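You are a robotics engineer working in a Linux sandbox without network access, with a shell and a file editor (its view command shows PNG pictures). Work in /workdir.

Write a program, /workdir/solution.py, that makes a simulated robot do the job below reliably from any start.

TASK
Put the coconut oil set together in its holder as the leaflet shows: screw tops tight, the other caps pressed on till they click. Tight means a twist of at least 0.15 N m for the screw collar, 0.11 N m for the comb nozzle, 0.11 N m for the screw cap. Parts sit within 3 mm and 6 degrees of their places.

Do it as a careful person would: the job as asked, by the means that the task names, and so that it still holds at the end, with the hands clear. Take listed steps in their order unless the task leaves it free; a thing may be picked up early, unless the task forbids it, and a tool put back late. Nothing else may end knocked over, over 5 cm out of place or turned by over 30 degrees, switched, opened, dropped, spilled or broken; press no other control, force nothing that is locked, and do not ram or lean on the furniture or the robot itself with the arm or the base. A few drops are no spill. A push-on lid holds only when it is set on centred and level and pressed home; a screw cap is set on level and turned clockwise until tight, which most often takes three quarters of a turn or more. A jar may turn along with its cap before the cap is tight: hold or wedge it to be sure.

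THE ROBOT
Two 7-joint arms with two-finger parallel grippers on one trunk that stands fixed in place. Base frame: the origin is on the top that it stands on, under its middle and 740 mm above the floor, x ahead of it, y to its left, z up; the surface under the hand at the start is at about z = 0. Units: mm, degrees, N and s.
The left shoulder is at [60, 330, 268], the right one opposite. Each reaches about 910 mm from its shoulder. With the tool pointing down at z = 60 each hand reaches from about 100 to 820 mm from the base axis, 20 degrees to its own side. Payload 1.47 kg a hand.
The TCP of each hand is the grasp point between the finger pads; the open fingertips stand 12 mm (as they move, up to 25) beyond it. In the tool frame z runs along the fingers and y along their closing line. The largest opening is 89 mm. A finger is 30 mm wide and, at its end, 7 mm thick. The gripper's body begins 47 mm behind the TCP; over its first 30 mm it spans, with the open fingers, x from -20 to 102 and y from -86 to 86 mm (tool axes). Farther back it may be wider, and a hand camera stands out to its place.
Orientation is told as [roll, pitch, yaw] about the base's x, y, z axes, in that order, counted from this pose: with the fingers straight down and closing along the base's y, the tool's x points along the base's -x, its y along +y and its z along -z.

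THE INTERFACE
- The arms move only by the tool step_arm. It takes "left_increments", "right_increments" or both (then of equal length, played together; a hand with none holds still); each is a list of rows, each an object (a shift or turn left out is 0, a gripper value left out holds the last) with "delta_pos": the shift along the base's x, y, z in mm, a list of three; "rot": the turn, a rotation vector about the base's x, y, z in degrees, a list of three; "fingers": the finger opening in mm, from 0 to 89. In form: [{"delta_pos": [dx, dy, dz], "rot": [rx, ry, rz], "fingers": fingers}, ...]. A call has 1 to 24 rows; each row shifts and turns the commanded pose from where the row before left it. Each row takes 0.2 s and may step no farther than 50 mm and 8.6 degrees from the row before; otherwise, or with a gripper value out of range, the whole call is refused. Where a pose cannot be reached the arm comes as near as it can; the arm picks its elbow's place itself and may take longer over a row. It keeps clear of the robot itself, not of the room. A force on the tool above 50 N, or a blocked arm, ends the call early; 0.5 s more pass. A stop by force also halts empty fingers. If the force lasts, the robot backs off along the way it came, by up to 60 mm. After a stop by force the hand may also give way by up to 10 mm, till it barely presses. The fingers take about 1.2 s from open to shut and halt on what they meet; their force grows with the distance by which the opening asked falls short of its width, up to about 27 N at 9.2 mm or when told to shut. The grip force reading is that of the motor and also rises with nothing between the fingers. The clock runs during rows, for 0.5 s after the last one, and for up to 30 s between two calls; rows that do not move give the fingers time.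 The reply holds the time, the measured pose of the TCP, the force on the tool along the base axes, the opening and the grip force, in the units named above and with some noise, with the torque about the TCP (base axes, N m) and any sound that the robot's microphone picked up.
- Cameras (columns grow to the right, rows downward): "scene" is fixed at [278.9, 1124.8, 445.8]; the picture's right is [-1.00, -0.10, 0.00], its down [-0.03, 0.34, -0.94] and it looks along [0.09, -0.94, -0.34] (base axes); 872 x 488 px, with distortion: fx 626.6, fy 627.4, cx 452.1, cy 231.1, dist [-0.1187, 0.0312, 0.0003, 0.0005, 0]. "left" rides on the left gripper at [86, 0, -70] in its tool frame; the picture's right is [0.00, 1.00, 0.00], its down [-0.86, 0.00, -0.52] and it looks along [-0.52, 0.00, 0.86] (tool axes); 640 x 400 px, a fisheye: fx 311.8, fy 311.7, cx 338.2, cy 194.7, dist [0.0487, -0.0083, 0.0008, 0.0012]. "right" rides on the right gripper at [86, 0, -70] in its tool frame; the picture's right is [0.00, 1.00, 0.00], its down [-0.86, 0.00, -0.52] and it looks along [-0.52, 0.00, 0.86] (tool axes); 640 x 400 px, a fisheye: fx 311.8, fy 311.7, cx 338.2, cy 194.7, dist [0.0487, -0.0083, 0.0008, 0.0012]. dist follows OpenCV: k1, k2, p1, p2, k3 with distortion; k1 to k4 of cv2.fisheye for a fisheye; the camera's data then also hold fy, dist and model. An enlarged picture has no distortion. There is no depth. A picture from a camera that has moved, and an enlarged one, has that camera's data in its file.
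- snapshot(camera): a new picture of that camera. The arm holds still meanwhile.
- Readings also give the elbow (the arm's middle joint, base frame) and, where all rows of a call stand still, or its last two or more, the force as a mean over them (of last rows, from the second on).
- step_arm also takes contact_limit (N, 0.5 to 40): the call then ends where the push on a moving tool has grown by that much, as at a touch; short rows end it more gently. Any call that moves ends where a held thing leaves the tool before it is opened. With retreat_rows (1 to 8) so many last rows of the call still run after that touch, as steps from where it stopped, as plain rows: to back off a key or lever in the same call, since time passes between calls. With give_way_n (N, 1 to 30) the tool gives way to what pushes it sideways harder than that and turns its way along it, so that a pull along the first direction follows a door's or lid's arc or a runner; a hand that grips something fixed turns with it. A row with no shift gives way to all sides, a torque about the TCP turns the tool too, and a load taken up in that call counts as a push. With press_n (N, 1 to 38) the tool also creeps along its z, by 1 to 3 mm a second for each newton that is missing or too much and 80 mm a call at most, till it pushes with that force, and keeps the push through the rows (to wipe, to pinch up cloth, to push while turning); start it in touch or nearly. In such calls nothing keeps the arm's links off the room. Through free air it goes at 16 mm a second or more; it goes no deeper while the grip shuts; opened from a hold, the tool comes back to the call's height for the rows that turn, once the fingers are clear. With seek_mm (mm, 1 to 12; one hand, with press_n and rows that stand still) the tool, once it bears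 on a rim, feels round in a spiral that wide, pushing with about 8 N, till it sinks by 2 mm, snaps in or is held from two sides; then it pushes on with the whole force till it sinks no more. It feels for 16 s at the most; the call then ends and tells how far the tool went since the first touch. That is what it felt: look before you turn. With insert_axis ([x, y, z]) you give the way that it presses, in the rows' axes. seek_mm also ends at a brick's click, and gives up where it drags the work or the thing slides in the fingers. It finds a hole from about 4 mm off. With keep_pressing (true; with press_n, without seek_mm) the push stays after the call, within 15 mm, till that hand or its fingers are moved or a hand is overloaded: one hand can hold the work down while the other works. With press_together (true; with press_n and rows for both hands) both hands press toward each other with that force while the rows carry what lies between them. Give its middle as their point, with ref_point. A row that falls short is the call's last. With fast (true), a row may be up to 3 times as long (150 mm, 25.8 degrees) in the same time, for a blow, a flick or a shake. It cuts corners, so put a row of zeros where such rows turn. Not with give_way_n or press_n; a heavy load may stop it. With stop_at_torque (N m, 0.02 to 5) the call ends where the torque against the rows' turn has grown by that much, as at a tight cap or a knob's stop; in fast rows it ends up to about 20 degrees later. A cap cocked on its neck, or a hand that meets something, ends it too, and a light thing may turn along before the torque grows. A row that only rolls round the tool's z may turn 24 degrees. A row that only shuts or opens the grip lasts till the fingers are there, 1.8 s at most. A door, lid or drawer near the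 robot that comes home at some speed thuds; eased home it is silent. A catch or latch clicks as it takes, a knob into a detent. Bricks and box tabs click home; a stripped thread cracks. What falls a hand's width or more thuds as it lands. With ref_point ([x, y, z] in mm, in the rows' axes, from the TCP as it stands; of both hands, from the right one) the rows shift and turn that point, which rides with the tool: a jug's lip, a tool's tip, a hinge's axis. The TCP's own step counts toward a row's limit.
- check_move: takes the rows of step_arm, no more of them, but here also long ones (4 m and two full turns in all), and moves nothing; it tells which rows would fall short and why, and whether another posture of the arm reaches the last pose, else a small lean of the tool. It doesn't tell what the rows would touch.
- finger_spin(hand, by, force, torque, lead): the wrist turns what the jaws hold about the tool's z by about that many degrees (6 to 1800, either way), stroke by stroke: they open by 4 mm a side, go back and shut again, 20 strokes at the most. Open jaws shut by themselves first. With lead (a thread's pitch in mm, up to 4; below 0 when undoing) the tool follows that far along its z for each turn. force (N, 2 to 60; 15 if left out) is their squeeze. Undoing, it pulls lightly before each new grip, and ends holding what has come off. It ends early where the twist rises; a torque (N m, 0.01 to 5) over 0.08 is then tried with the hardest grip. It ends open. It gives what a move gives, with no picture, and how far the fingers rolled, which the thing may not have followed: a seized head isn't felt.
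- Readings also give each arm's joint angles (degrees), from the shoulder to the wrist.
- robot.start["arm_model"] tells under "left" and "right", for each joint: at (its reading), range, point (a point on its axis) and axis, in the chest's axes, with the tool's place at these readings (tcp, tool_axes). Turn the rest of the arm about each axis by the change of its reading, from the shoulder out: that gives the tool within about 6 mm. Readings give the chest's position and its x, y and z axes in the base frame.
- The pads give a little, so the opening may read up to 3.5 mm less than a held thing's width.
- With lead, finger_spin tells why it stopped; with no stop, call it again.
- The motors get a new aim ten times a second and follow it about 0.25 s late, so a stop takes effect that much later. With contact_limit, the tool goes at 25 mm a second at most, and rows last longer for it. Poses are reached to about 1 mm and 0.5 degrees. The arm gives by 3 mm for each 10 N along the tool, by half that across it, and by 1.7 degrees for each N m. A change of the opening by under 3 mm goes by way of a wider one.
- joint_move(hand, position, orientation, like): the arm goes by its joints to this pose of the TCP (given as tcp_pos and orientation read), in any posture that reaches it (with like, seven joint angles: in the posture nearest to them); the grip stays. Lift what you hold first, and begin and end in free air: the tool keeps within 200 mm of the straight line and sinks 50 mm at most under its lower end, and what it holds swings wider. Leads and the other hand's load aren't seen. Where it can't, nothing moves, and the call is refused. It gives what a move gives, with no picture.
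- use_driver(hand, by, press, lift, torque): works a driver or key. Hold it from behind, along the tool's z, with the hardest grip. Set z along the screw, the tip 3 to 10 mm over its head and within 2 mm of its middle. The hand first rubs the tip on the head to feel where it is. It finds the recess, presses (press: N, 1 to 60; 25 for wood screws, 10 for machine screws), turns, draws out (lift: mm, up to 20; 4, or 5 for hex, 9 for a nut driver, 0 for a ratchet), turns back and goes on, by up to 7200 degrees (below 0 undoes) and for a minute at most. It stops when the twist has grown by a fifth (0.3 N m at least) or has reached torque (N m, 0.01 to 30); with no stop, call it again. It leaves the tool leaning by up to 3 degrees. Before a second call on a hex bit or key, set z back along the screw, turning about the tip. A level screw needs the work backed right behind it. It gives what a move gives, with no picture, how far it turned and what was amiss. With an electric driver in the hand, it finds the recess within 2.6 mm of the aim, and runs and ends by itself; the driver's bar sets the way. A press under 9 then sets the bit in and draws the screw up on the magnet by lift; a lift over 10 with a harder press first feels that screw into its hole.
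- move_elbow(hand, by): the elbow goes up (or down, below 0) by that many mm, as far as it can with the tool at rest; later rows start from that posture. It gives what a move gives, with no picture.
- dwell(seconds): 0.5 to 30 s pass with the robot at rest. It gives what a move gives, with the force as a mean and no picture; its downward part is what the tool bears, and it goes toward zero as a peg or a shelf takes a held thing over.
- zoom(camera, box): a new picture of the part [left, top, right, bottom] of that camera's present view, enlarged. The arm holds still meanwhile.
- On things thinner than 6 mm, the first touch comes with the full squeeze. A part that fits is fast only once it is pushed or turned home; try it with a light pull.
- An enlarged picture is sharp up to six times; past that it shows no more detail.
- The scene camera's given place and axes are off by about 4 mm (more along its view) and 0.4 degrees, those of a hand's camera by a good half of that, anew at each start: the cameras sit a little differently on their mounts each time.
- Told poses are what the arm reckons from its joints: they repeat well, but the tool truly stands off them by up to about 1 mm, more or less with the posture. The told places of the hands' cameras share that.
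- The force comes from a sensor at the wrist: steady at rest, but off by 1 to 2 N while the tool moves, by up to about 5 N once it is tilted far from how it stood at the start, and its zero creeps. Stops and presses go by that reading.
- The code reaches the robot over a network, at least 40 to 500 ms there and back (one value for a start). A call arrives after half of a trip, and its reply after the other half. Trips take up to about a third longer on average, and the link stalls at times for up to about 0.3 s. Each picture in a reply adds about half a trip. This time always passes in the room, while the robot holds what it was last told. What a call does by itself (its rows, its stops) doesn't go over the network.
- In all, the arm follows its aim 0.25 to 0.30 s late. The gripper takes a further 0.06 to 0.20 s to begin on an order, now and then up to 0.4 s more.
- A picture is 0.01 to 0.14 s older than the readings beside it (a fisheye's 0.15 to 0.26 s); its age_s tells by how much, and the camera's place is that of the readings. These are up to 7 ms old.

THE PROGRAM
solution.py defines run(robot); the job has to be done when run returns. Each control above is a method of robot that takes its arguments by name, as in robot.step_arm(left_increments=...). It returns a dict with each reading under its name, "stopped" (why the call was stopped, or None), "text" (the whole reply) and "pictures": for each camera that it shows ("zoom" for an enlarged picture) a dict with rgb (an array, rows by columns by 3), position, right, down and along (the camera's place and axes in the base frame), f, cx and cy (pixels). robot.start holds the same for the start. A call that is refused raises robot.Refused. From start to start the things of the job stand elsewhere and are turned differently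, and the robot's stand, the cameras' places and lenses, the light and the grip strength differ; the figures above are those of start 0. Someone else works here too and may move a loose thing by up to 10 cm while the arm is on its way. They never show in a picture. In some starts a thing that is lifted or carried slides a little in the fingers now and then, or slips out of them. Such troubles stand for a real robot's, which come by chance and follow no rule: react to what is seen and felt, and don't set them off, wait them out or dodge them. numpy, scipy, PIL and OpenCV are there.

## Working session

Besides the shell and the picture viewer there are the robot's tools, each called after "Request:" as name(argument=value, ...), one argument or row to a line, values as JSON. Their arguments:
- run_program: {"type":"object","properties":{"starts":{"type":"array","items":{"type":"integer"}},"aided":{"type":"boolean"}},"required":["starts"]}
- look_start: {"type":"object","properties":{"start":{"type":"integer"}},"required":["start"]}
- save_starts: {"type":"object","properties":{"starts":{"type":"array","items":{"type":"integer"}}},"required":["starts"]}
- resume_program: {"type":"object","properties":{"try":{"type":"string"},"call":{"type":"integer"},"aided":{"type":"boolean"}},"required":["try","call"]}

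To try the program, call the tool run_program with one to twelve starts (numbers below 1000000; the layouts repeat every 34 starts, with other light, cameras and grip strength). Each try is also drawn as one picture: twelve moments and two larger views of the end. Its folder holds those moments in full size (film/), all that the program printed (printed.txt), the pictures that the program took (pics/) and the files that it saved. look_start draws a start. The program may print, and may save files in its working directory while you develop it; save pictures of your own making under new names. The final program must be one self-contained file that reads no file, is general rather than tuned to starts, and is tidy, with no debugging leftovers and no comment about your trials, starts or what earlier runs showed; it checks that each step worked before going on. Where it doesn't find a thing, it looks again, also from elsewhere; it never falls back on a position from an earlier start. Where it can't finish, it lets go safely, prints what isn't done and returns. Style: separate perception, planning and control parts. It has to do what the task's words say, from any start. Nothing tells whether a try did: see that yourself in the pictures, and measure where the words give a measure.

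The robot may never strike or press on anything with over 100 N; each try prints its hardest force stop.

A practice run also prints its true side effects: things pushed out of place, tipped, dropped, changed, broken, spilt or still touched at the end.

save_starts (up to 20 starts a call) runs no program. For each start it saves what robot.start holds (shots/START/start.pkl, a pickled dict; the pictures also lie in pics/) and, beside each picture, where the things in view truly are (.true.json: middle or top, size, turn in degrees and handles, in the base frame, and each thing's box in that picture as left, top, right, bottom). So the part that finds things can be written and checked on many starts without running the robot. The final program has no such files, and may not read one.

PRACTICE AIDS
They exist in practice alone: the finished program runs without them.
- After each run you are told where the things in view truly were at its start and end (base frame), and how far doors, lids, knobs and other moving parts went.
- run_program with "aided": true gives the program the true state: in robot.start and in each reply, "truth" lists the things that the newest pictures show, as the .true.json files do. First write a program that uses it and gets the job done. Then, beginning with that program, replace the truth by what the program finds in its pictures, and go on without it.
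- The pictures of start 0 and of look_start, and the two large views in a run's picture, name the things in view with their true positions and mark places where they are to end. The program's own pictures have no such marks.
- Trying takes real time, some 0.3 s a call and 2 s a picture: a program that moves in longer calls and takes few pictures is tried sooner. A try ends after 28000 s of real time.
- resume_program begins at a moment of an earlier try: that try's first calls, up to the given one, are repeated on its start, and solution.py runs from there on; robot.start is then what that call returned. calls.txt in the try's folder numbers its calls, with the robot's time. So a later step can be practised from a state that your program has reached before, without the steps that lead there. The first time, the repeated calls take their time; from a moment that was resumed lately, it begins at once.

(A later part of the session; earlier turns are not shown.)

```bash
cd /workdir && cat src/56_views* src/60_control* src/62_eye* src/64_crew* src/66_scout*
```

```text
COARSE = 6
SHARP_ENOUGH = 0.55


class Viewpoint(NamedTuple):
    hand: str
    q: np.ndarray
    tool: Pose


def list_viewpoints(planner):
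    """Postures from which a hand's camera looks down on the table or across it."""
    viewpoints = []
    for hand, chain in planner.chains.items():
        body = planner.body(hand, 50, travelling=True)
        tools = [Pose.tool((chain.shoulder + reach * level(a)) * [1, 1, 0] + UP * z, a + roll, lean)
                 for a in range(-150, 151, 25) for reach in (270, 410, 550) for roll in (0, -90, 90)
                 for z, lean in ((330, 25), (250, -5))]
        viewpoints += [Viewpoint(hand, q[0], tools[i]) for score, gap, i, q in body.follow([[tool] for tool in tools])
                       if gap > 30 and score > 15 and q[0, 0] < INWARD_LIMIT + 10]
    return viewpoints


def best_viewpoint(viewpoints, table, wanted, camera_at, outlines_at):
    """The index of the viewpoint that shows the most of what is wanted (a map of the table), or None."""
    cells = table.cells[::COARSE, ::COARSE] + UP * 8

    def gains(viewpoint):
        return wanted * np.clip(sharpness(camera_at(viewpoint), cells) / (1.2 * SHARP_ENOUGH), 0, 1) ** 4

    def value(i):
        hidden = table.shadow(camera_at(viewpoints[i]).pose.p, outlines_at(viewpoints[i]), 8, COARSE)
        return gains(viewpoints[i])[~ndimage.binary_dilation(hidden)].sum()

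    best, best_value = None, 0.5
    bounds = [gains(viewpoint).sum() for viewpoint in viewpoints]
    for i in np.argsort(bounds)[::-1][:80]:
        if bounds[i] < 1.15 * best_value:
            break
        best_value, best = max((best_value, best), (value(i), i), key=lambda pair: pair[0])
    return best


# ======================================================================================
# Control
# ======================================================================================

class Link:
    """The robot, with its newest readings and a count of the clicks that it has heard."""

    def __init__(self, robot):
        self.robot, self.state, self.clicks = robot, robot.start, 0

    def call(self, name, **arguments):
        try:
            reply = getattr(self.robot, name)(**arguments)
        except self.robot.Refused as refusal:
            raise Refusal(f"{name} was refused: {refusal}") from None
        if "left_tcp_pos" in reply:
            self.state = reply
        self.clicks += any(sound in str(reply.get("heard")) for sound in ("snap", "click"))
        return reply


class Arm:
    """One arm's motions."""

    def __init__(self, link, name):
        self.link, self.name = link, name
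        chest = Pose(link.state["chest position"], np.transpose(link.state["chest axes"]))
        self.chain = Chain(link.state["arm_model"][name], chest)
        self.aim = self.pose

    def reading(self, key):
        return np.array(self.link.state[f"{self.name}_{key}"], float)

    @property
    def pose(self):
        return Pose.from_reading(self.reading("tcp_pos"), self.reading("orientation"))

    @property
    def q(self):
        return self.reading("joint angles")

    @property
    def opening(self):
        return float(self.reading("opening"))

    @property
    def twist(self):
        return float(self.reading("wrist_torque")[2])

    def play(self, rows, **options):
        """Plays the rows; returns the last reply."""
        for first in range(0, len(rows), 24):
            reply = self.link.call("step_arm", **{f"{self.name}_increments": rows[first:first + 24]}, **options)
            for row in rows[first:first + 24]:
                self.aim = Pose(self.aim.p + row.get("delta_pos", 0), turn(row.get("rot", (0, 0, 0))) @ self.aim.R)
            if reply["stopped"] or options.keys() & {"press_n", "give_way_n", "ref_point"}:
                self.aim = self.pose
            if reply["stopped"]:
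                break
        return reply

    def rows_to(self, *poses, step=30.0, start=None):
        """The rows that lead through these poses."""
        rows = []
        for a, b in itertools.pairwise((start or self.aim, *poses)):
            shift, rotation = b.p - a.p, turn_vector(b.R @ a.R.T)
            count = int(np.ceil(max(np.linalg.norm(shift) / step, np.linalg.norm(rotation) / 8, 0.001)))
            rows += [{"delta_pos": (shift / count).tolist(), "rot": (rotation / count).tolist()}] * count
        return rows

    def line(self, *poses, step=30.0, **options):
        """Straight moves that must not be stopped; they end at rest."""
        if self.play(self.rows_to(*poses, step=step) + [{}], **options)["stopped"]:
            raise Trouble(f"the {self.name} hand was stopped on its way")
        if np.linalg.norm(self.pose.p - poses[-1].p) > 6:
            raise Trouble(f"the {self.name} hand fell short of its aim")

    def roll(self, angle, step=24.0, pitch=0.0, **options):
        """Turns the tool clockwise, as seen from above, and follows a thread of this pitch."""
        count = int(np.ceil(abs(angle) / step))
        return self.play([{"rot": [0, 0, -angle / count], "delta_pos": [0, 0, -pitch * angle / count / 360]}] * count, **options)

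    def bear(self, pose, force):
        """Aims so far past the pose, at the height that it has now, that the tool pushes straight down with this force."""
        shift, rotation = self.chain.give(self.q, UP * force)
        return self.play(self.rows_to(Pose(np.r_[pose.p[:2], self.pose.p[2]] - shift, turn(-rotation) @ pose.R), step=2.5))

    def fingers(self, opening):
        return self.play([{"fingers": float(np.clip(opening, 0, FULL_OPENING))}])

    def joints(self, goal):
        """A joint move in hops short enough to be played as they are."""
        start = self.q
        p = self.chain.forward(np.linspace(start, goal, 9))[0]
        if segment_distance(p, p[0], p[-1]).max() > 110 or p[:, 2].min() < min(p[0, 2], p[-1, 2]) - 25:
            self.joints((start + goal) / 2)
            return self.joints(goal)
        position, orientation = self.chain.pose(goal).reading()
        reply = self.link.call("joint_move", hand=self.name, position=position, orientation=orientation,
                               like=np.asarray(goal).tolist())
        self.aim = self.pose if reply["stopped"] else Pose.from_reading(position, orientation)
        if reply["stopped"]:
            raise Trouble(f"the {self.name} arm was stopped on its way")
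        return reply


class Eye:
    """A hand's camera; its true place on the hand is found from the sight of the fingers."""

    def __init__(self, link, arm):
        self.link, self.arm = link, arm
        self.lens = Picture(link.state["pictures"][arm.name])
        self.mount = arm.pose.inverse() @ self.lens.pose
        self.tint = table_tint(self.lens.rgb)
        self.calibrated = False

    def camera(self, tool=None):
        return self.lens.moved((tool or self.arm.pose) @ self.mount)

    def glance(self):
        data = self.link.call("snapshot", camera=self.arm.name)["pictures"][self.arm.name]
        return Picture(data, self.arm.pose @ self.mount)

    def look(self, points, margin=0.0):
        """A close-up of these points and of so many mm round them."""
        points = np.vstack([points + margin * side for side in (*np.eye(3), *-np.eye(3))])
        data = self.link.call("zoom", camera=self.arm.name, box=self.camera().box_round(points))["pictures"]["zoom"]
        return CloseUp(Picture(data, self.arm.pose @ self.mount), self.tint, self.arm.pose, self.arm.opening)

    def calibrate(self):
        """Needs empty fingers, half open and at rest."""
        view = self.look(self.arm.pose @ cuboid((-12, 20), (-44, 44), (-5, 30)).rings.reshape(-1, 3))
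        (fingers, tool), knuckles = view.hand
        fitter = Fitter(fingers, [(view.picture, [knuckles])], tool.R)
        fit = fitter.find(tool, (6, 6, 6, 0, 0, 0), 0.8, (4, 4, 4, 0.15, 0.15, 0.15))
        if fit.support > LEAST_SUPPORT:
            self.mount, self.calibrated = fit.pose.inverse() @ tool @ self.mount, True


class Load(NamedTuple):
    """A part in a hand; `grip` is its pose in the tool frame, which is only roughly known once it is not `firm`."""

    hand: str
    name: str
    grip: Pose
    firm: bool = True


class Crew:
    """Both arms, moved so that they keep clear of each other and of the things."""

    def __init__(self, robot):
        self.link = Link(robot)
        self.arms = {hand: Arm(self.link, hand) for hand in HANDS}
        self.eyes = {hand: Eye(self.link, arm) for hand, arm in self.arms.items()}
        self.stand = stand_solids([arm.chain.shoulder for arm in self.arms.values()])
        pictures = {camera: Picture(data) for camera, data in robot.start["pictures"].items()}
        self.scene_tint = table_tint(pictures["scene"].rgb)
        self.first_views = [self.view(camera, picture) for camera, picture in pictures.items()]
        self.world = World(Table(self.first_views))
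        self.planner = Planner(self.world, {hand: arm.chain for hand, arm in self.arms.items()})
        self.load = None

    def outlines(self, camera, q=None):
        """What of the robot may hide the table from a camera, with that camera's arm at q or where it is."""
        solids, outlines = list(self.stand), []
        for hand, arm in self.arms.items():
            if hand == camera:
                posture = arm.q if q is None else q
                solids += arm.chain.link_solids(posture)
                outlines += outlines_of(hand_covers(arm.pose if q is None else arm.chain.pose(q), arm.opening))
            else:
                solids += arm.chain.solids(arm.q, arm.opening)
        return outlines + [solid.outline() for solid in solids]

    def view(self, camera, picture=None):
        """A wide view from one of the cameras."""
        if camera in HANDS:
            return View(picture or self.eyes[camera].glance(), self.eyes[camera].tint, self.outlines(camera))
        picture = picture or Picture(self.link.call("snapshot", camera=camera)["pictures"][camera])
        return View(picture, self.scene_tint, self.outlines(camera), trust=0.3)

    def wake(self):
        """Raises both hands above all that may stand on the table, and half shuts them."""
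        for arm in self.arms.values():
            rows = arm.rows_to(arm.pose.shifted(UP * max(340 - arm.pose.p[2], 0)))
            arm.play(rows + [{"fingers": 50.0}, {}, {}])

    def solids(self, hand):
        """An arm as it stands, with its load."""
        arm = self.arms[hand]
        solids = arm.chain.solids(arm.q, arm.opening)
        if self.load and self.load.hand == hand:
            balls = load_balls(self.load.name, arm.pose @ self.load.grip)
            solids.append(Capsule(balls[0, :3], balls[-1, :3], balls[0, 3], SELF_GAP))
        return solids

    def check_load(self):
        """Notes it if the load has left the fingers."""
        if self.load and not grips(self.load.name, self.arms[self.load.hand].opening):
            self.world.lose(self.load.name, self.arms[self.load.hand].pose.p)
            self.load = None

    def _route(self, hand, goal):
        arm, load = self.arms[hand], self.load if self.load and self.load.hand == hand else None
        body = self.planner.body(hand, arm.opening, load=load and load_balls(load.name, load.grip),
                                 others=self.solids(other_hand(hand)), travelling=True)
        up = load.grip.R[:, 2] if load and is_upright(arm.pose @ load.grip) and is_upright(arm.chain.pose(goal) @ load.grip) else None
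        return Router(body, arm.q, goal, up).route()

    def _reach(self, hand, goals):
        """Brings an arm to the first of these postures that it finds a way to; tells whether it did."""
        for goal in goals:
            if np.abs(goal - self.arms[hand].q).max() < 1:
                return True
            route = self._route(hand, goal)
            if route:
                with contextlib.suppress(Refusal):
                    for q in route:
                        self.arms[hand].joints(q)
                    return True
        return False

    def retire(self, hand):
        """Brings an arm to one of its resting postures."""
        other = other_hand(hand)
        return self._reach(hand, self.planner.rests_for(other, self.arms[other].q[None], self.arms[hand].q)[:3])

    def travel(self, hand, postures):
        """Brings an arm to the first of these postures, with the other arm out of the way of them all."""
        postures, other = np.atleast_2d(postures), other_hand(hand)
        for stuck in (False, True):
            if stuck:
                self.retire(hand)
            way = np.vstack([postures, np.linspace(self.arms[hand].q, postures[0], 8)])
            if stuck or self.planner.room(hand, way, self.solids(other)) < 35:
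                self._reach(other, self.planner.rests_for(hand, postures, self.arms[other].q, way)[:3])
            if self.planner.room(hand, postures, self.solids(other)) > 0 and self._reach(hand, postures[:1]):
                return
        raise Trouble(f"the {hand} arm finds no way")


LEAST_SCORE = 0.15
REACH = 800.0


class Scout:
    """Finds things: picks out candidates in wide views, and goes to where close-ups can bear them out."""

    def __init__(self, crew):
        self.crew, self.world = crew, crew.world
        self.viewpoints = None

    def find_leaflet(self, views):
        """The leaflet is large enough to be told from wide views alone; it faces the robot."""
        guesses = [self.world.places["leaflet"]] if "leaflet" in self.world.places else [
            pose for score, pose in Survey(self.world.table, views).candidates("leaflet", [])
            if score > 0.3 and pose.R[:, 1] @ pose.p > 0]
        if guesses:
            fitter = Fitter(SHAPES["leaflet"], [(view.picture, []) for view in views])
            self.world.places["leaflet"] = fitter.find(guesses[0], (16, 16, 0, 0, 0, 5), 4, keep=2).pose
            for view in views:
                view.picture.forget_edges()

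    def search(self, names, views=(), near=None, fallen=False, rounds=10):
        """Looks for these things, first round the point `near`, till all are found or the views run out."""
        crew, table = self.crew, self.world.table
        survey = Survey(table, list(views) + [crew.view("scene")])
        refuted = {name: [] for name in names}
        self.viewpoints = self.viewpoints or list_viewpoints(crew.planner)
        viewpoints, hands = list(self.viewpoints), [hand for hand in HANDS if crew.arms[hand].pose.p[2] > 100]
        for _ in range(rounds):
            for hand in hands:
                if not crew.eyes[hand].calibrated and abs(crew.arms[hand].opening - 50) < 3:
                    crew.eyes[hand].calibrate()
            survey.views += [crew.view(hand) for hand in hands]
            if "leaflet" not in self.world.places:
                self.find_leaflet(survey.views)
            doubtful = [spot for name in names if name not in self.world.places
                        for spot in self._examine(name, survey, refuted[name], fallen)]
            if all(name in self.world.places for name in names):
                break
            hands = self._go_and_see(viewpoints, self._wanted(survey, doubtful, near))
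            if not hands:
                break
        return survey

    def _examine(self, name, survey, refuted, fallen):
        """Takes close-ups of a thing's candidates; returns the spots that call for a better view."""
        if name == "pump" and not fallen:
            return self._examine_block(refuted)
        doubtful = []
        for score, guess in survey.candidates(name, outlines_of(self.world.covers())):
            if score < LEAST_SCORE or sum(np.linalg.norm(guess.p - spot) < 20 for spot, _ in refuted) >= 2:
                continue
            corners = guess @ SHAPES[name].corners
            view = self._close_up(guess.p, corners, SHAPES[name].height / 2 if fallen else 0, refuted)
            pose = view and view.identify(name, guess, self.world.covers(), fallen)
            if pose:
                self.world.places[name] = pose
                return []
            doubtful.append((score, guess.p))
        return doubtful

    def _examine_block(self, refuted):
        """The pump stands in one of the block's holes."""
        if "block" not in self.world.places:
            return []
        block, covers = self.world.places["block"], self.world.covers()
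        holes = [block @ hole for hole in BLOCK_HOLES]
        view = self._close_up(block.p + UP * 70, np.vstack([hole @ SHAPES["pump"].corners[-200:] for hole in holes]), 0, refuted)
        if view:
            fit = max((view.track("pump", hole, covers, 6) for hole in holes), key=lambda fit: fit.support)
            if view.bears_out("pump", fit, covers):
                self.world.places["pump"] = fit.pose
                return []
        return [(0.5, block.p)]

    def _close_up(self, spot, corners, margin, refuted):
        """A close-up from the hand that sees the spot best, unless it has been looked at from there before."""
        table, known = self.world.table, outlines_of(self.world.covers())
        probes = corners[::max(1, len(corners) // 40)]
        cell = tuple(np.clip(((table.pose.inverse() @ spot)[:2] + table.half) / CELL, 0, np.array(table.cells.shape[:2]) - 1).astype(int))

        def quality(hand):
            camera = self.crew.eyes[hand].camera()
            hidden = ndimage.binary_dilation(table.shadow(camera.pose.p, self.crew.outlines(hand) + known, spot[2] + 8), iterations=3)
            seen_before = any(np.linalg.norm(spot - at) < 20 and np.linalg.norm(camera.pose.p - eye) < 50 for at, eye in refuted)
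            return 0.0 if hidden[cell] or seen_before else np.percentile(sharpness(camera, probes), 25)

        best, hand = max((quality(hand), hand) for hand in HANDS)
        if best < SHARP_ENOUGH:
            return None
        view = self.crew.eyes[hand].look(corners, 22 + margin)
        refuted.append((spot, view.picture.pose.p))
        return view

    def _wanted(self, survey, doubtful, near):
        """A coarse map of where another view would help."""
        table, known = self.world.table, outlines_of(self.world.covers())
        cells = table.cells[::COARSE, ::COARSE]
        seen = sum(weight for _, weight in survey.weights(8, known))[::COARSE, ::COARSE]
        reach = np.min([np.linalg.norm((cells - arm.chain.shoulder)[..., :2], axis=2) for arm in self.crew.arms.values()], 0)
        wanted = np.exp(-seen / 0.2) * np.clip((REACH - reach) / 150, 0, 1) * np.clip(table.margin(cells) / 150, 0, 1)
        if near is not None:
            wanted *= 0.1 + 3 * np.exp(-(np.linalg.norm((cells - near)[..., :2], axis=2) / 150) ** 2)
        for score, spot in doubtful:
            distance = np.linalg.norm((cells - spot)[..., :2], axis=2)
            wanted += 25 * score * (distance < 1.1 * COARSE * CELL)
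        return wanted

    def _go_and_see(self, viewpoints, wanted):
        """Moves a hand to the best of the viewpoints left; returns a list of the hands that have moved."""
        crew, known = self.crew, outlines_of(self.world.covers())
        for _ in range(4):
            index = best_viewpoint(viewpoints, self.world.table, wanted, lambda v: crew.eyes[v.hand].camera(v.tool),
                                   lambda v: crew.outlines(v.hand, v.q) + known)
            if index is None:
                break
            viewpoint = viewpoints.pop(index)
            if crew.load and crew.load.hand == viewpoint.hand:
                continue
            try:
                crew.travel(viewpoint.hand, viewpoint.q)
                return [viewpoint.hand]
            except Trouble as trouble:
                print(trouble)
        return []
```

```bash
cd /workdir && cat src/70_skills* src/80_job* src/42_closeups*
```

```text
PITCH = 3.0
PRESS_FORCES = (8.0, 11.5, 15.0)
TRIAL_OFFSETS = np.array([(0, 0, 0), (0, 0, 0), (0.8, 0, 0), (-0.8, 0, 0), (0, 0.8, 0), (0, -0.8, 0)])


class Skills:
    """The steps that bring a part from where it is to its seat; each raises Trouble if it does not work."""

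    def __init__(self, crew):
        self.crew, self.world, self.planner = crew, crew.world, crew.planner
        self.misses = dict.fromkeys(PARTS, 0)

    def take(self, name, move):
        """Picks a part up."""
        self.crew.arms[move.hand].fingers(PARTS[name].width + SPARE_OPENING)
        with self._hovering(move) as arm:
            self._grip(arm, name, move)
        if not self.crew.load:
            raise Trouble("it slipped out of the fingers")

    def set_down(self, spots):
        """Puts the load on the table, at the first of these spots that will do."""
        hand, name, grip, _ = self.crew.load
        move = first_good(self.planner.set_down(hand, name, grip, spot) for spot in spots)
        if not move:
            raise Trouble("there is no way to set it down")
        with self._hovering(move) as arm:
            self._lower(arm, move.goal, 12, 4)
            self._release(arm)
        pose = self.world.places[name]
        self.world.places[name] = Pose.upright(pose.p * [1, 1, 0], pose.yaw) if is_upright(pose) else pose

    def fit(self, move):
        """Brings the load to its seat and makes it fast."""
        with self._hovering(move) as arm:
            spot = self._take_aim(arm)
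            self._bring_home(arm, move, spot)

    def fasten_again(self, name, move):
        """Takes hold of a part that is on its seat but not known to be fast, and makes it so."""
        self.crew.arms[move.hand].fingers(PARTS[name].width + SPARE_OPENING)
        with self._hovering(move) as arm:
            self._grip(arm, name, move)
            self._bring_home(arm, move, self.world.seat(name).p)

    @contextlib.contextmanager
    def _hovering(self, move):
        """Brings a hand to a move's hover and afterwards, whatever happens, back up."""
        arm = self.crew.arms[move.hand]
        self.crew.travel(move.hand, move.postures)
        try:
            arm.line(move.hover)
            yield arm
        finally:
            for _ in range(2):
                out = self._back_out(arm, move)
                if not arm.play(arm.rows_to(out, out.shifted(move.high.p - move.hover.p), step=25))["stopped"]:
                    break
            self.crew.check_load()

    @staticmethod
    def _back_out(arm, move):
        """The pose at the hover's height that the tool gets to by the way that it came."""
        way = move.hover.p - move.goal.p
        return arm.aim.shifted(way * max(move.hover.p[2] - arm.aim.p[2], 0) / way[2])

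    def _look_at(self, arm, things, covers, margin):
        """A close-up of what can be seen of these (name, pose)."""
        eye = self.crew.eyes[arm.name]
        seen = [pose @ SHAPES[name].outline(pose, eye.camera(), covers, 60)[0] for name, pose in things]
        return eye.look(np.vstack(seen + [things[0][1] @ SHAPES[things[0][0]].corners[-1:]]), margin)

    def _grip(self, arm, name, move):
        """From the hover: finds the part anew, goes down to it and shuts the fingers on it."""
        old, covers = self.world.places[name], self.world.covers([name])
        view = self._look_at(arm, [(name, old)], covers, 12)
        fit = view.track(name, old, covers, 8, 8)
        if fit.support < TRACKED:
            self.world.lose(name, old.p)
            raise Trouble("it is not where it was")
        self.world.places[name], middle = fit.pose, old @ (0, 0, PARTS[name].waist)
        shift, turned = fit.pose @ (0, 0, PARTS[name].waist) - middle, wrap(bearing(fit.pose) - bearing(old))
        if name == "nozzle" and is_upright(old):
            askew, turned = abs(wrap(fit.pose.yaw - move.goal.yaw, 180)) > 31, 0.0
        else:
            askew = abs(turned) > 8
        if askew or np.linalg.norm(shift) > 6:
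            raise Trouble("it stands otherwise than it seemed from afar")
        hover, goal = (pose.turned(UP * turned, middle).shifted(shift) for pose in (move.hover, move.goal))
        arm.line(hover, goal, step=15, contact_limit=8)
        arm.fingers(0)
        if not grips(name, arm.opening):
            arm.fingers(PARTS[name].width + SPARE_OPENING)
            raise Trouble("the fingers did not get it")
        grip = arm.pose.inverse() @ self.world.places.pop(name)
        self.crew.load = Load(arm.name, name, centred(name, grip))

    def _release(self, arm):
        _, name, grip, _ = self.crew.load
        arm.bear(arm.pose, 0)
        self.world.places[name], self.crew.load = arm.pose @ grip, None
        arm.fingers(PARTS[name].width + SPARE_OPENING - 2)

    def _take_aim(self, arm):
        """Measures the load and what it goes onto in one picture; returns where the load's foot has to go."""
        world, (hand, name, grip, _) = self.world, self.crew.load
        onto, held, seat = PARTS[name].onto, arm.pose @ grip, world.seat(name)
        mouth_at = world.top([onto])
        ring = Cylinder(Pose(seat.p * [1, 1, 0]), PARTS[name].width / 2 + 9, mouth_at - 15, mouth_at + 3).outline()
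        view = self.crew.eyes[hand].look(np.vstack([held @ SHAPES[name].corners, ring]), 4)
        fit = view.in_hand(name, held)
        if fit.support < TRACKED or np.linalg.norm(fit.pose.p - held.p) > 1.5:
            self.crew.load = Load(hand, name, arm.pose.inverse() @ view.slid(name, held).pose, False)
            raise Trouble("it has slid in the fingers")
        self.crew.load = Load(hand, name, arm.pose.inverse() @ fit.pose)
        covers = [(SHAPES[name], fit.pose)]
        target = view.track(onto, world.places[onto], world.covers([onto]) + covers, 5, 2)
        if target.support < TRACKED:
            raise Trouble("its place is not where it was")
        world.move(onto, target.pose)
        if name != "collar":
            return world.seat(name).p
        pump = view.track("pump", world.places["pump"], world.covers(["pump"]) + covers, 2)
        share = (0.5, 0.0, 1.0)[self.misses[name] % 3] * (pump.support > TRACKED)
        return world.seat(name).p + share * (pump.pose.p - target.pose.p) * [1, 1, 0]

    @staticmethod
    def _lower(arm, goal, slow_from, limit):
        """Goes down to a little past the goal, or till the tool meets something; tells whether it did."""
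        slow = Pose(np.r_[goal.p[:2], min(goal.p[2] + slow_from, arm.aim.p[2])], goal.R)
        rows = arm.rows_to(Pose(np.r_[goal.p[:2], arm.aim.p[2]], goal.R), slow, step=4)
        return bool(arm.play(rows + arm.rows_to(goal.shifted(-UP * 3), step=2, start=slow), contact_limit=limit)["stopped"])

    def _height(self, arm):
        """How far the load is over its seat."""
        _, name, grip, _ = self.crew.load
        return (arm.pose @ grip).p[2] - self.world.seat(name).p[2]

    def _bring_home(self, arm, move, spot):
        """Lowers the load onto its seat, makes it fast, lets go of it and looks at it."""
        hand, name, grip, _ = self.crew.load
        part, clicks = PARTS[name], self.crew.link.clicks
        goal = self._insert(arm, spot)
        try:
            if part.how == "press":
                self._press(arm, goal, clicks)
            elif part.how == "screw":
                self._screw(arm)
        finally:
            self._release(arm)
        if part.how == "press" and self.crew.link.clicks == clicks:
            self._press_from_above(arm, name)
        arm.line(self._back_out(arm, move))
        self._inspect(arm, name)

    def _insert(self, arm, spot):
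        """Lowers the load till it bears on its seat, not on a rim; returns the tool pose that has it home."""
        _, name, grip, _ = self.crew.load
        part, yaw = PARTS[name], (arm.pose @ grip).yaw
        if name in POCKETS:
            yaw += wrap(self.world.places["holder"].yaw - yaw, 90)
        offset = turn(UP * arm.pose.yaw) @ TRIAL_OFFSETS[self.misses[name] % len(TRIAL_OFFSETS)]
        goal = Pose.upright(spot + offset, yaw) @ grip.inverse()
        entry = self.world.top(self.world.in_line_with(spot) + [part.onto]) - spot[2] + 3
        if self._height(arm) > entry:
            arm.line(goal.shifted(UP * self._height(arm)), goal.shifted(UP * entry), step=10)
        for _ in range(2):
            self._lower(arm, goal, part.travel + 8, 5 if name in POCKETS else 3)
            if self._height(arm) < part.travel:
                return goal
        if name in POCKETS or self.misses[name] > 1:
            arm.play([{}] * 3, press_n=10, seek_mm=3)
            if self._height(arm) < part.travel:
                return arm.pose
        self.misses[name] += 1
        raise Trouble("it came down on a rim")

    def _press(self, arm, goal, clicks):
        """Presses the load home by the grip, as hard as that bears."""
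        for force in PRESS_FORCES:
            if self.crew.link.clicks == clicks:
                arm.bear(goal, force)

    def _press_from_above(self, arm, name):
        """Presses on a part's top with the shut fingers till it clicks."""
        clicks, top = self.crew.link.clicks, self.world.seat(name) @ (0, 0, SHAPES[name].height)
        goal = Pose(top - arm.aim.R[:, 2] * fingertip(0), arm.aim.R)
        above = goal.shifted(UP * 14)
        arm.line(arm.aim.shifted(UP * (above.p[2] - arm.aim.p[2])), above)
        arm.fingers(0)
        self._lower(arm, goal, 10, 4)
        for force in (12, 18, 25):
            if self.crew.link.clicks == clicks:
                arm.bear(goal, force)
        arm.line(above)
        arm.fingers(PARTS[name].width + SPARE_OPENING)

    def _screw(self, arm):
        """Turns the load clockwise, stroke by stroke, till it is tight."""
        name, idle = self.crew.load.name, arm.twist
        for _ in range(10):
            stroke, early = self._room_to_turn(arm, 60), self._height(arm) > 3.5
            arm.bear(Pose.tool(self.world.seat(name).p, arm.aim.yaw), 4 if early else 1)
            if arm.roll(stroke, 24 if early else 14, PITCH, stop_at_torque=0.08)["stopped"]:
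                if self._tighten(arm, idle + 1.5 * PARTS[name].twist) > idle + 1.25 * PARTS[name].twist:
                    return
        raise Trouble("it does not get tight")

    def _room_to_turn(self, arm, wanted):
        """How far the wrist can turn the load clockwise; takes a new grip further back if that is less than wanted."""
        hand, name, grip, _ = self.crew.load
        ahead, back = self.planner.roll_range(hand, name, arm.q, self.crew.solids(other_hand(hand)))
        if ahead >= wanted:
            return ahead
        if name == "nozzle":
            back = clear_of_comb((arm.pose @ grip).yaw - arm.pose.yaw, back)
        if ahead + back < 18:
            raise Trouble("the wrist has no room to turn it")
        if back > 0:
            arm.bear(arm.pose, 0)
            held = Pose.upright(np.r_[self.world.seat(name).p[:2], (arm.pose @ grip).p[2]], (arm.pose @ grip).yaw)
            arm.fingers(regrip_opening(name))
            arm.play(arm.rows_to(Pose.tool(np.r_[held.p[:2], arm.aim.p[2]], arm.aim.yaw)))
            arm.roll(-back)
            arm.fingers(0)
            self.crew.load = Load(hand, name, arm.pose.inverse() @ held)
        return ahead + back

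    def _tighten(self, arm, enough):
        """Turns on in small steps till the twist is enough or no longer grows; returns the greatest twist."""
        steps, twists = min(self._room_to_turn(arm, 36) / 3, 20), [arm.twist]
        while twists[-1] < enough and len(twists) <= steps:
            arm.roll(3)
            twists.append(arm.twist)
        arm.roll(-2)
        return max(twists)

    def _inspect(self, arm, name):
        """Makes sure by sight that a part is home."""
        seat = Pose.upright(self.world.seat(name).p, self.world.places[name].yaw)
        covers = self.world.covers([name])
        view = self._look_at(arm, [(name, seat)], covers, 10)
        fit = view.seated(name, seat, covers)
        if fit.support < 0.7 * TRACKED:
            self.world.lose(name, seat.p)
            raise Trouble("it is not to be seen on its seat")
        self.world.places[name] = fit.pose
        if fit.pose.p[2] > seat.p[2] + 2.6:
            raise Trouble("it stands too high")
        self.world.places[name] = seat


# ======================================================================================
# The job
# ======================================================================================

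ATTEMPTS = 10
THINGS = ("holder", "block", "pump", "brown", "white", "blue", "nozzle", "hood", "collar", "tip", "button", "roller", "cap")


class Job:
    """Fits the parts one after the other, in the leaflet's order."""

    def __init__(self, robot):
        self.crew = Crew(robot)
        self.world, self.planner = self.crew.world, self.crew.planner
        self.scout, self.skills = Scout(self.crew), Skills(self.crew)

    def look_round(self):
        self.scout.find_leaflet(self.crew.first_views)
        self.crew.wake()
        self.scout.search(THINGS, self.crew.first_views)

    def put_on(self, name):
        """Gets one part home; tells whether that worked."""
        for _ in range(ATTEMPTS):
            try:
                if self._advance(name):
                    return True
            except Trouble as trouble:
                print(f"{PARTS[name].title}: {trouble}")
                self.crew.check_load()
        return False

    def _advance(self, name):
        """Takes a part one leg further; tells whether it is home."""
        crew, world = self.crew, self.world
        self._find(PARTS[name].onto)
        if not crew.load:
            self._find(name)
            if world.is_over_its_seat(name):
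                self.skills.fasten_again(name, needed(best_of(self.planner.pick(hand, name, world.places[name]) for hand in HANDS)))
                return True
            leg = needed(self.planner.leg(name))
            self.skills.take(name, leg.pick)
            if leg.spot is not None:
                self.skills.set_down([leg.spot, *self.planner.free_spots(name, leg.pick.goal.p, leg.pick.hand)[:5]])
                return False
        move = crew.load.firm and self.planner.fit(crew.load.hand, name, crew.load.grip)
        if move:
            self.skills.fit(move)
        else:
            self._unload()
        return bool(move)

    def _find(self, name):
        if name not in self.world.places:
            missing = [name] + ["block"] * (name == "pump" and "block" not in self.world.places)
            self.scout.search(missing[::-1], near=self.world.lost_near.get(name), fallen=name in self.world.lost_near)
        if name not in self.world.places:
            raise Trouble(f"the {PARTS[name].title if name in PARTS else name} is not to be found")

    def _unload(self):
        hand, name, _, _ = self.crew.load
        self.skills.set_down(self.planner.free_spots(name, self.crew.arms[hand].pose.p, hand)[:6])

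    def finish(self):
        """Puts down what is still held, and takes the hands away."""
        with contextlib.suppress(Trouble):
            if self.crew.load:
                self._unload()
        for hand in HANDS:
            with contextlib.suppress(Trouble):
                self.crew.retire(hand)


def needed(plan):
    if not plan:
        raise Trouble("no arm can get at it")
    return plan


def run(robot):
    to_do = list(PARTS)
    try:
        job = Job(robot)
        job.look_round()
        while to_do and job.put_on(to_do[0]):
            to_do.pop(0)
        job.finish()
    except Trouble as trouble:
        print(trouble)
    print("Not done: " + ", ".join(PARTS[name].title for name in to_do) if to_do else "The set is put together.")


# ======================================================================================
# Perception: telling and measuring things in enlarged pictures
# ======================================================================================

LEAST_SUPPORT = 0.42
TRACKED = 0.33
LEAST_COLOUR = 0.2
YAW_PERIODS = {"holder": 360, "block": 180, "brown": 90, "white": 90, "blue": 90}
LYING_TILTS = {"pump": (97.9, 72.2), "nozzle": (100.6,)}
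STANDS_ON_ITS_HEAD = ("cap", "collar", "tip", "button", "hood")


def on_table(name, middle, attitude):
    """The pose of a thing that rests on the table in this attitude."""
    pose = Pose(middle - attitude @ SHAPES[name].middle, attitude)
    return pose.shifted(-UP * (pose @ SHAPES[name].corners)[:, 2].min())


class CloseUp:
    """An enlarged picture from a hand's camera; shifts are reckoned in the level axes of that hand."""

    def __init__(self, picture, tint, tool, opening):
        self.picture, self.tint, self.tool = picture, tint, tool
        self.hand = hand_covers(tool, opening)
        self.axes = turn(UP * heading(np.cross(tool.R[:, 1], -UP)))

    def in_view(self, covers):
        """The hand, and those of the covers that may be in the picture."""
        spans = [self.picture.project(pose @ shape.corners[::3]) for shape, pose in covers]
        size = self.picture.width, self.picture.height
        return self.hand + [cover for cover, span in zip(covers, spans) if (span.max(0) > -30).all() and (span.min(0) - 30 < size).all()]

    def fitter(self, name, covers, axes=None):
        return Fitter(SHAPES[name], [(self.picture, self.in_view(covers))], self.axes if axes is None else axes)

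    def colour_at(self, points, colour):
        pixels = self.picture.project(points).astype(np.float32)[None]
        patch = cv2.remap(cv2.blur(self.picture.rgb, (3, 3)), pixels, None, cv2.INTER_LINEAR, borderMode=cv2.BORDER_REPLICATE)
        return likeness(log_tints(patch[0]) - self.tint, colour)

    def colour_share(self, name, pose, covers):
        """How much of a thing's inside, as seen, has its colour."""
        rim = SHAPES[name].outline(pose, self.picture, self.in_view(covers), 120)[0]
        if not len(rim):
            return 0.0
        core = np.outer(np.clip(rim[:, 2], 3, SHAPES[name].height - 3), UP)
        return float(self.colour_at(pose @ (0.6 * rim + 0.4 * core), TEMPLATES[name].colour).mean())

    def bears_out(self, name, fit, covers):
        """The bottles are told by their size, and the mirror-like cap has no colour; the rest need theirs."""
        return (fit.support > LEAST_SUPPORT and fit.count > 60
                and (name in (*POCKETS, "cap") or self.colour_share(name, fit.pose, covers) > LEAST_COLOUR))

    def comb_turned(self, pose):
        """The nozzle's pose, turned about its axis to where its teeth are seen: against the ground, or as stripes."""
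        picture, eye = self.picture, self.picture.pose.p
        stem = Shape(SHAPES["nozzle"].pieces[:3])
        teeth = np.array([(x, 0, z) for x in np.linspace(6.5, 22, 9) for z in np.linspace(26, 55, 16)])
        stripes = np.array([cv2.dilate(edges, np.ones((5, 5))) for edges in picture.directed_edges])

        def evidence(turned):
            points = turned @ teeth
            pixels = picture.project(points)
            along, upward = (picture.project(points + axis) - pixels for axis in (turned.R[:, 0], turned.R[:, 2]))
            area = np.abs(along[:, 0] * upward[:, 1] - along[:, 1] * upward[:, 0]) / np.square(along).sum(1).max() + 0.1
            seen = picture.inside(pixels) & ~np.any([shape.hides(place, points, eye, 0.3) for shape, place in self.hand + [(stem, pose)]], 0)
            column, row = np.round(pixels * seen[:, None]).astype(int).T
            striped = stripes[np.round(heading(along) / 22.5 + 4).astype(int) % 8, row, column]
            free = ~stem.hides(pose, eye + 1.5 * (points - eye), eye, 0.5)
            cue = self.colour_at(points, "green") * np.where(free, 0.6 + 0.4 * striped, striped) - 0.3
            return (seen * np.sqrt(area) * cue * np.linalg.norm(along, axis=1) * np.where(teeth[:, 0] < 21, 1, -1)).sum()

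        return max((pose @ Pose.upright((0, 0, 0), yaw) for yaw in range(0, 360, 4)), key=evidence)

    def track(self, name, pose, covers, reach, turn_by=0.0):
        """The fit of a thing that stands or lies within `reach` mm and `turn_by` degrees of this pose."""
        turn_by = turn_by if name in YAW_PERIODS or 20 < pose.tilt < 160 else 0.0
        step = max(0.6, reach / 9, np.ptp(SHAPES[name].corners) / 150)
        fitter, span = self.fitter(name, covers), (reach, reach, 0, 0, 0, turn_by)
        fit = fitter.find(pose, span, step)
        if name == "nozzle" and fit.support > LEAST_SUPPORT / 2:
            fit = fitter.refine(self.comb_turned(fit.pose), span, step)
        return fit

    def in_hand(self, name, pose):
        """The fit of a held part that is taken not to have slid or tilted in the fingers."""
        return self.fitter(name, []).find(pose, (3, 1, 0, 0, 0, 0), 0.6, (3, 1, 0, 0, 0, name in POCKETS))

    def slid(self, name, pose):
        """The fit of a held part that may have slid or tilted between the fingers."""
        return self.fitter(name, []).find(pose, (8, 0, 10, 0, 20, 0), 1.0, (6, 1, 8, 1, 15, name in POCKETS))

    def seated(self, name, seat, covers):
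        """The fit of a part that stands on its seat or somewhat higher."""
        return self.fitter(name, covers).find(seat, (1.2, 1.2, 8, 0, 0, 0), 0.6, (1, 1, 8, 0, 0, name in POCKETS))

    def identify(self, name, guess, covers, fallen=False):
        """The pose of the thing if it stands near the guess, or has `fallen` there; else None."""
        if name in ("holder", "block"):
            fits = [self.track(name, guess @ Pose.upright((0, 0, 0), yaw), covers, 16, 8) for yaw in range(0, YAW_PERIODS[name], 180)]
        else:
            fits = [self.track(name, Pose.upright(guess.p, yaw), covers, 14, 15) for yaw in range(0, YAW_PERIODS.get(name, 1), 30)]
        if fallen:
            attitudes = [turn(UP * yaw) @ turn([0, tilt, 0]) for tilt in LYING_TILTS.get(name, (90,)) for yaw in range(0, 360, 30)]
            attitudes += [turn([0, 180, 0])] * (name in STANDS_ON_ITS_HEAD)
            fits += [self.track(name, on_table(name, guess.p, attitude), covers, 10 + SHAPES[name].height / 3, 15) for attitude in attitudes]
        fit = max(fits, key=lambda fit: fit.support)
        return fit.pose if self.bears_out(name, fit, covers) else None
```

```bash
cd /workdir && cat tools/fake.py tools/feas.py tools/both.sh tools/ed.py tools/dbg.py; cat tools/stats.py
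```

```text
from chk1 import *
class Fake:
    class Refused(Exception): pass
    def __init__(s,n):
        s.start=start(n); s.st=dict(s.start); chest=Pose(s.st["chest position"],np.transpose(s.st["chest axes"])); s.ch={h:Chain(s.st['arm_model'][h],chest) for h in HANDS}; s.moves=0
    def set(s,h,q):
        s.st=dict(s.st); p,o=s.ch[h].pose(q).reading(); s.st.update({h+'_joint angles':list(q),h+'_tcp_pos':p,h+'_orientation':o,'stopped':None}); return s.st
    def joint_move(s,hand,position,orientation,like): s.moves+=1; return s.set(hand,like)
    def step_arm(s,**k):
        for h in HANDS:
            for r in k.get(h+'_increments',[]):
                q=np.array(s.st[h+'_joint angles']); P=s.ch[h].pose(q)
                q=s.ch[h].solve(P.p+r.get('delta_pos',0),turn(r.get('rot',(0,0,0)))@P.R,q)[0][0]; s.set(h,q)
                if 'fingers' in r: s.st[h+'_opening']=r['fingers']
        return s.st
def crew_for(n):
    R=Fake(n); C=Crew(R); W=C.world
    for m,t in things(n).items(): W.places[m]=tpose(t)
    W.places['nozzle']=W.places['nozzle']@Pose([-3.5,0,0]); W.places['block']=W.places['pump']@BLOCK_HOLES[0].inverse()
    C.wake(); return R,C
if __name__=='__main__':
  for s in map(int,sys.argv[1:]):
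    t0=time.time(); R,C=crew_for(s); W,P=C.world,C.planner; out=[]
    def go(m,tag):
        t=time.time(); k=R.moves
        try: C.travel(m.hand,m.postures); r=''
        except Trouble as e: r='!!'; C.link.state=R.set(m.hand,m.postures[0])
        t=time.time()-t
        if r or t>3 or R.moves-k>6: out.append(f'{tag}{m.hand[0]}{r}:{R.moves-k}/{t:.0f}s')
    for n in PARTS:
        for k in range(3):
            if n not in W.places: break
            L=P.leg(n)
            if not L: out.append(n+' NOLEG'); break
            h=L.pick.hand; C.arms[h].fingers(PARTS[n].width+14); go(L.pick,n+'-pick-'); grip=L.pick.goal.inverse()@W.places.pop(n); C.load=Load(h,n,grip); C.arms[h].fingers(PARTS[n].width)
            m=P.fit(h,n,grip) if L.spot is None else P.set_down(h,n,grip,L.spot)
            if not m: out.append(n+' NOFIT'); C.load=None; break
            go(m,n+'-put-'); C.load=None; W.places[n]=m.goal@grip
            if L.spot is None: break
        W.places[n]=W.seat(n)
    print(s,*out,f'moves {R.moves} {time.time()-t0:.0f}s',flush=True)
from chk1 import *
def setup(s):
    st=start(s); chest=Pose(st["chest position"],np.transpose(st["chest axes"])); chains={h:Chain(st['arm_model'][h],chest) for h in HANDS}
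    views=[View(Picture(d),table_tint(d['rgb'])) for d in st['pictures'].values()]
    W=World(Table(views))
    T=things(s)
    for n,t in T.items(): W.places[n]=tpose(t)
    W.places['nozzle']=W.places['nozzle']@Pose([-3.5,0,0]); W.places['block']=W.places['pump']@BLOCK_HOLES[0].inverse()
    return W,Planner(W,chains)
if __name__=='__main__':
  for s in map(int,sys.argv[1:]) if len(sys.argv)>1 else LAYOUTS:
    t0=time.time(); W,P=setup(s); out=[]
    for n in PARTS:
        o=''
        for k in range(3):
            if n not in W.places: o=n+'?'; break
            L=P.leg(n)
            if not L: o+=f'[{n} FAIL]'; break
            l=round(L.pick.goal.lean); o+=f"{L.pick.hand[0]}{L.score:.0f}"+(f'@{l}' if l else '')
            if L.spot is None: break
            o+='>'; W.places[n]=Pose(L.spot)
        out.append(o); W.places[n]=W.seat(n)
    print(s,*out,f'{time.time()-t0:.0f}s',flush=True)
#!/bin/bash
# runs a tool on all layouts in two processes
export OMP_NUM_THREADS=1 OPENBLAS_NUM_THREADS=1
cd /workdir
python3 "$@" 0 1 2 3 5 6 7 8 9 10 11 12 13 14 15 16 > /tmp/f1.txt 2>&1 &
python3 "$@" 17 18 19 20 21 22 23 24 25 26 27 28 29 30 31 32 33 > /tmp/f2.txt 2>&1
wait; cat /tmp/f1.txt /tmp/f2.txt
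def sub(p,a,b,n=1):
    p='/workdir/'+p; s=open(p).read(); assert a in s,(p,a); open(p,'w').write(s.replace(a,b) if n==0 else s.replace(a,b,n))
def cut(p,a,b,new):
    p='/workdir/'+p; s=open(p).read(); i=s.index(a); j=s.index(b,i+1) if b else len(s); open(p,'w').write(s[:i]+new+s[j:])
# ---------------------------------------------------------------- development harness
import pickle as _pk, time as _time, sys as _sys, traceback as _tb, resource as _res
np.set_printoptions(precision=1,suppress=True,linewidth=220)
_log=open('log.txt','w',buffering=1); _print=print
def log(*a): _print(*a,file=_log)
def print(*a): _print(*a); log('PRINT',*a)
_NAMES={'marble bottle holder':'holder','brown square bottle':'brown','white square bottle':'white','blue square bottle':'blue','pump':'pump','screw collar':'collar','pump button':'button','pump hood':'hood','comb nozzle':'nozzle','tip cap':'tip','roller ball insert':'roller','screw cap':'cap','leaflet':'leaflet'}
class _D: n=0; pics=0; truth={}; world=None; crew=None; data=open('data.pkl','wb'); t0=_time.time()
def _stack(skip=2):
    f=_sys._getframe(skip); out=[]
    while f and f.f_code.co_name!='run' and len(out)<9:
        if not f.f_code.co_name.startswith(('<','_w')) and f.f_code.co_name not in('call','play'): out.append(f.f_code.co_name)
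        f=f.f_back
    return '<'.join(out[:3])
def _truth(tr):
    if isinstance(tr,dict): tr=tr.get('things',tr)
    for t in tr:
        if t['name'] in _NAMES:
            n=_NAMES[t['name']]; o=_D.truth.get(n)
            if o and np.linalg.norm(np.subtract(o['centre'],t['centre']))>4 and not(_D.crew and _D.crew.load and _D.crew.load.name==n): log('   TRUTH moved',n,np.array(o['centre']),'->',np.array(t['centre']),t['foot_top_z'],t['yaw'])
            _D.truth[n]=t
def _tp(n):
    t=_D.truth.get(n)
    if not t: return None
    P=Pose.upright([*t['centre'][:2],t['foot_top_z'][0]],t['yaw'])
    return P@Pose([-3.5,0,0]) if n=='nozzle' else P
_call=Link.call
def _wcall(self,name,**k):
    if _D.n==0 and 'truth' in self.robot.start: _truth(self.robot.start['truth'])
    try: r=_call(self,name,**k)
    except Trouble as t: log('REFUSED',name,t,k if name!='step_arm' else ''); raise
    _D.n+=1
    h=k.get('hand') or k.get('camera') or ('left' if 'left_increments' in k else 'right' if 'right_increments' in k else '')
    s=f"{_D.n} {r.get('time',0):.0f}s {name[:5]} {h[:1]} {_stack()}"
    if name in('step_arm','joint_move'):
        s+=f" p{np.array(r[h+'_tcp_pos'])} o{np.array(r[h+'_orientation'])} F{np.array(r.get(h+'_mean force',r[h+'_ft_force']))} Mz {r[h+'_wrist_torque'][2]:.2f} w {r[h+'_opening']}"
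        if name=='joint_move': s+=f" dq {np.abs(np.array(r[h+'_joint angles'])-k['like']).max():.0f}"
        c=_D.crew
        if c and c.load and c.load.hand==h and PARTS[c.load.name].onto in c.world.places:
            m=(c.arms[h].pose@c.load.grip).p-c.world.seat(c.load.name).p
            if np.abs(m).max()<40: s+=f' miss{m}'
    if r.get('heard'): s+=f" HEARD {r['heard']}"
    if r.get('stopped'): s+=' STOP '+r['stopped'][:150]
    if 'truth' in r: _truth(r['truth'])
    for c,d in r.get('pictures',{}).items():
        _D.pics+=1; s+=f' pic{_D.pics}'
        d={k2:v for k2,v in d.items() if k2!='rgb'}; d.update(n=_D.n,tag=_stack(),cam=h,png=cv2.imencode('.png',r['pictures'][c]['rgb'][...,:3],[cv2.IMWRITE_PNG_COMPRESSION,1])[1],state={k2:v for k2,v in self.state.items() if k2 not in('pictures','text','truth','arm_model')},T=dict(_D.truth))
        c=_D.crew
        if c: d.update(P={n:(v.p,v.R) for n,v in c.world.places.items()},mounts={h2:(e.mount.p,e.mount.R) for h2,e in c.eyes.items()},tints={h2:e.tint for h2,e in c.eyes.items()},load=c.load and (c.load.hand,c.load.name,c.load.grip.p,c.load.grip.R))
        _pk.dump(d,_D.data); _D.data.flush()
    log(s); return r
Link.call=_wcall
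_cinit=Crew.__init__
def _wcinit(self,robot): _cinit(self,robot); _D.crew=self
Crew.__init__=_wcinit
def _name(shape): return next((n for n,v in SHAPES.items() if v is shape),'fingers')
def _err(n,pose,axes):
    t=_tp(n)
    if not t: return ''
    return f' true{(pose.p-t.p)@axes}'+(f' {wrap(pose.yaw-t.yaw,YAW_PERIODS.get(n,360)):.1f}' if n in YAW_PERIODS or n in('nozzle','leaflet') else '')
_find=Fitter.find
def _wfind(self,pose,*a,**k):
    f=_find(self,pose,*a,**k); n=_name(self.shape); st=_stack()
    if 'identify' not in st: log(f'   fit {n} {st} sup {f.support:.2f}/{f.count} d{(f.pose.p-pose.p)@self.axes} r{turn_vector(f.pose.R@pose.R.T)@self.axes}'+_err(n,f.pose,self.axes))
    return f
Fitter.find=_wfind
_bears=CloseUp.bears_out
def _wbears(self,n,fit,covers):
    r=_bears(self,n,fit,covers); log(f'   bears {n} {_stack()} {r} sup {fit.support:.2f}/{fit.count} col {self.colour_share(n,fit.pose,covers):.2f} tilt {fit.pose.tilt:.0f} at{fit.pose.p}'+_err(n,fit.pose,np.eye(3))); return r
CloseUp.bears_out=_wbears
_cand=Survey.candidates
def _wcand(self,n,*a,**k):
    r=_cand(self,n,*a,**k); t=_tp(n if n!='block' else 'pump')
    log(f'   cand {n}',*[f'{s:.2f}'+(f'({np.linalg.norm((P.p-t.p)[:2]):.0f})' if t else str(P.p[:2].round())) for s,P in r]); return r
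Survey.candidates=_wcand
def _wrap_run(run):
    def wrapped(robot):
        try: run(robot)
        except Exception: log(_tb.format_exc()); _print(_tb.format_exc()[-600:])
        log('END calls',_D.n,'pics',_D.pics,'cpu',round(_time.process_time()),'real',round(_time.time()-_D.t0),'MB',_res.getrusage(0).ru_maxrss//1024)
    return wrapped
if 'run' in globals(): run=_wrap_run(run)
import re,sys,glob,numpy as np,collections
np.set_printoptions(precision=2,suppress=True)
S=collections.defaultdict(list)
for f in sorted(g for a in sys.argv[1:] for g in glob.glob(f'/workdir/runs/{a}*/log.txt')):
    last=None
    for l in open(f):
        m=re.match(r' +fit (\w+) (\w+)<(\w+)\S* sup ([\d.]+)/\d+ d\[(.*?)\] r\[(.*?)\] true\[(.*?)\] ?(\S*)',l)
        if m:
            n,k,c,sup,d,r,t,y=m.groups(); t=np.array(t.split(),float); d=np.array(d.split(),float); sup=float(sup); y=float(y or 0)
            if np.abs(t).max()>5: continue
            if c=='_grip' : S[n,'pick'].append([*t[:2],y,sup])
            if k=='in_hand': last=(n,t,y); S[n,'hand d'].append([*d[:2],0,sup])
            elif c=='_take_aim' and last and k=='track': S[last[0],'rel'].append([*(last[1]-t)[:2],0,sup]); last=None
            if k=='seated': S[n,'seat'].append([*d,sup])
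for k in sorted(S,key=lambda k:k[::-1]):
    a=np.array(S[k]); print(f'{k[1]:7}{k[0]:7}{len(a):3}',a.mean(0),a.std(0)[:3],'minsup',a[:,3].min(),*(['maxz',a[:,2].max()] if k[1]=='seat' else []))
```

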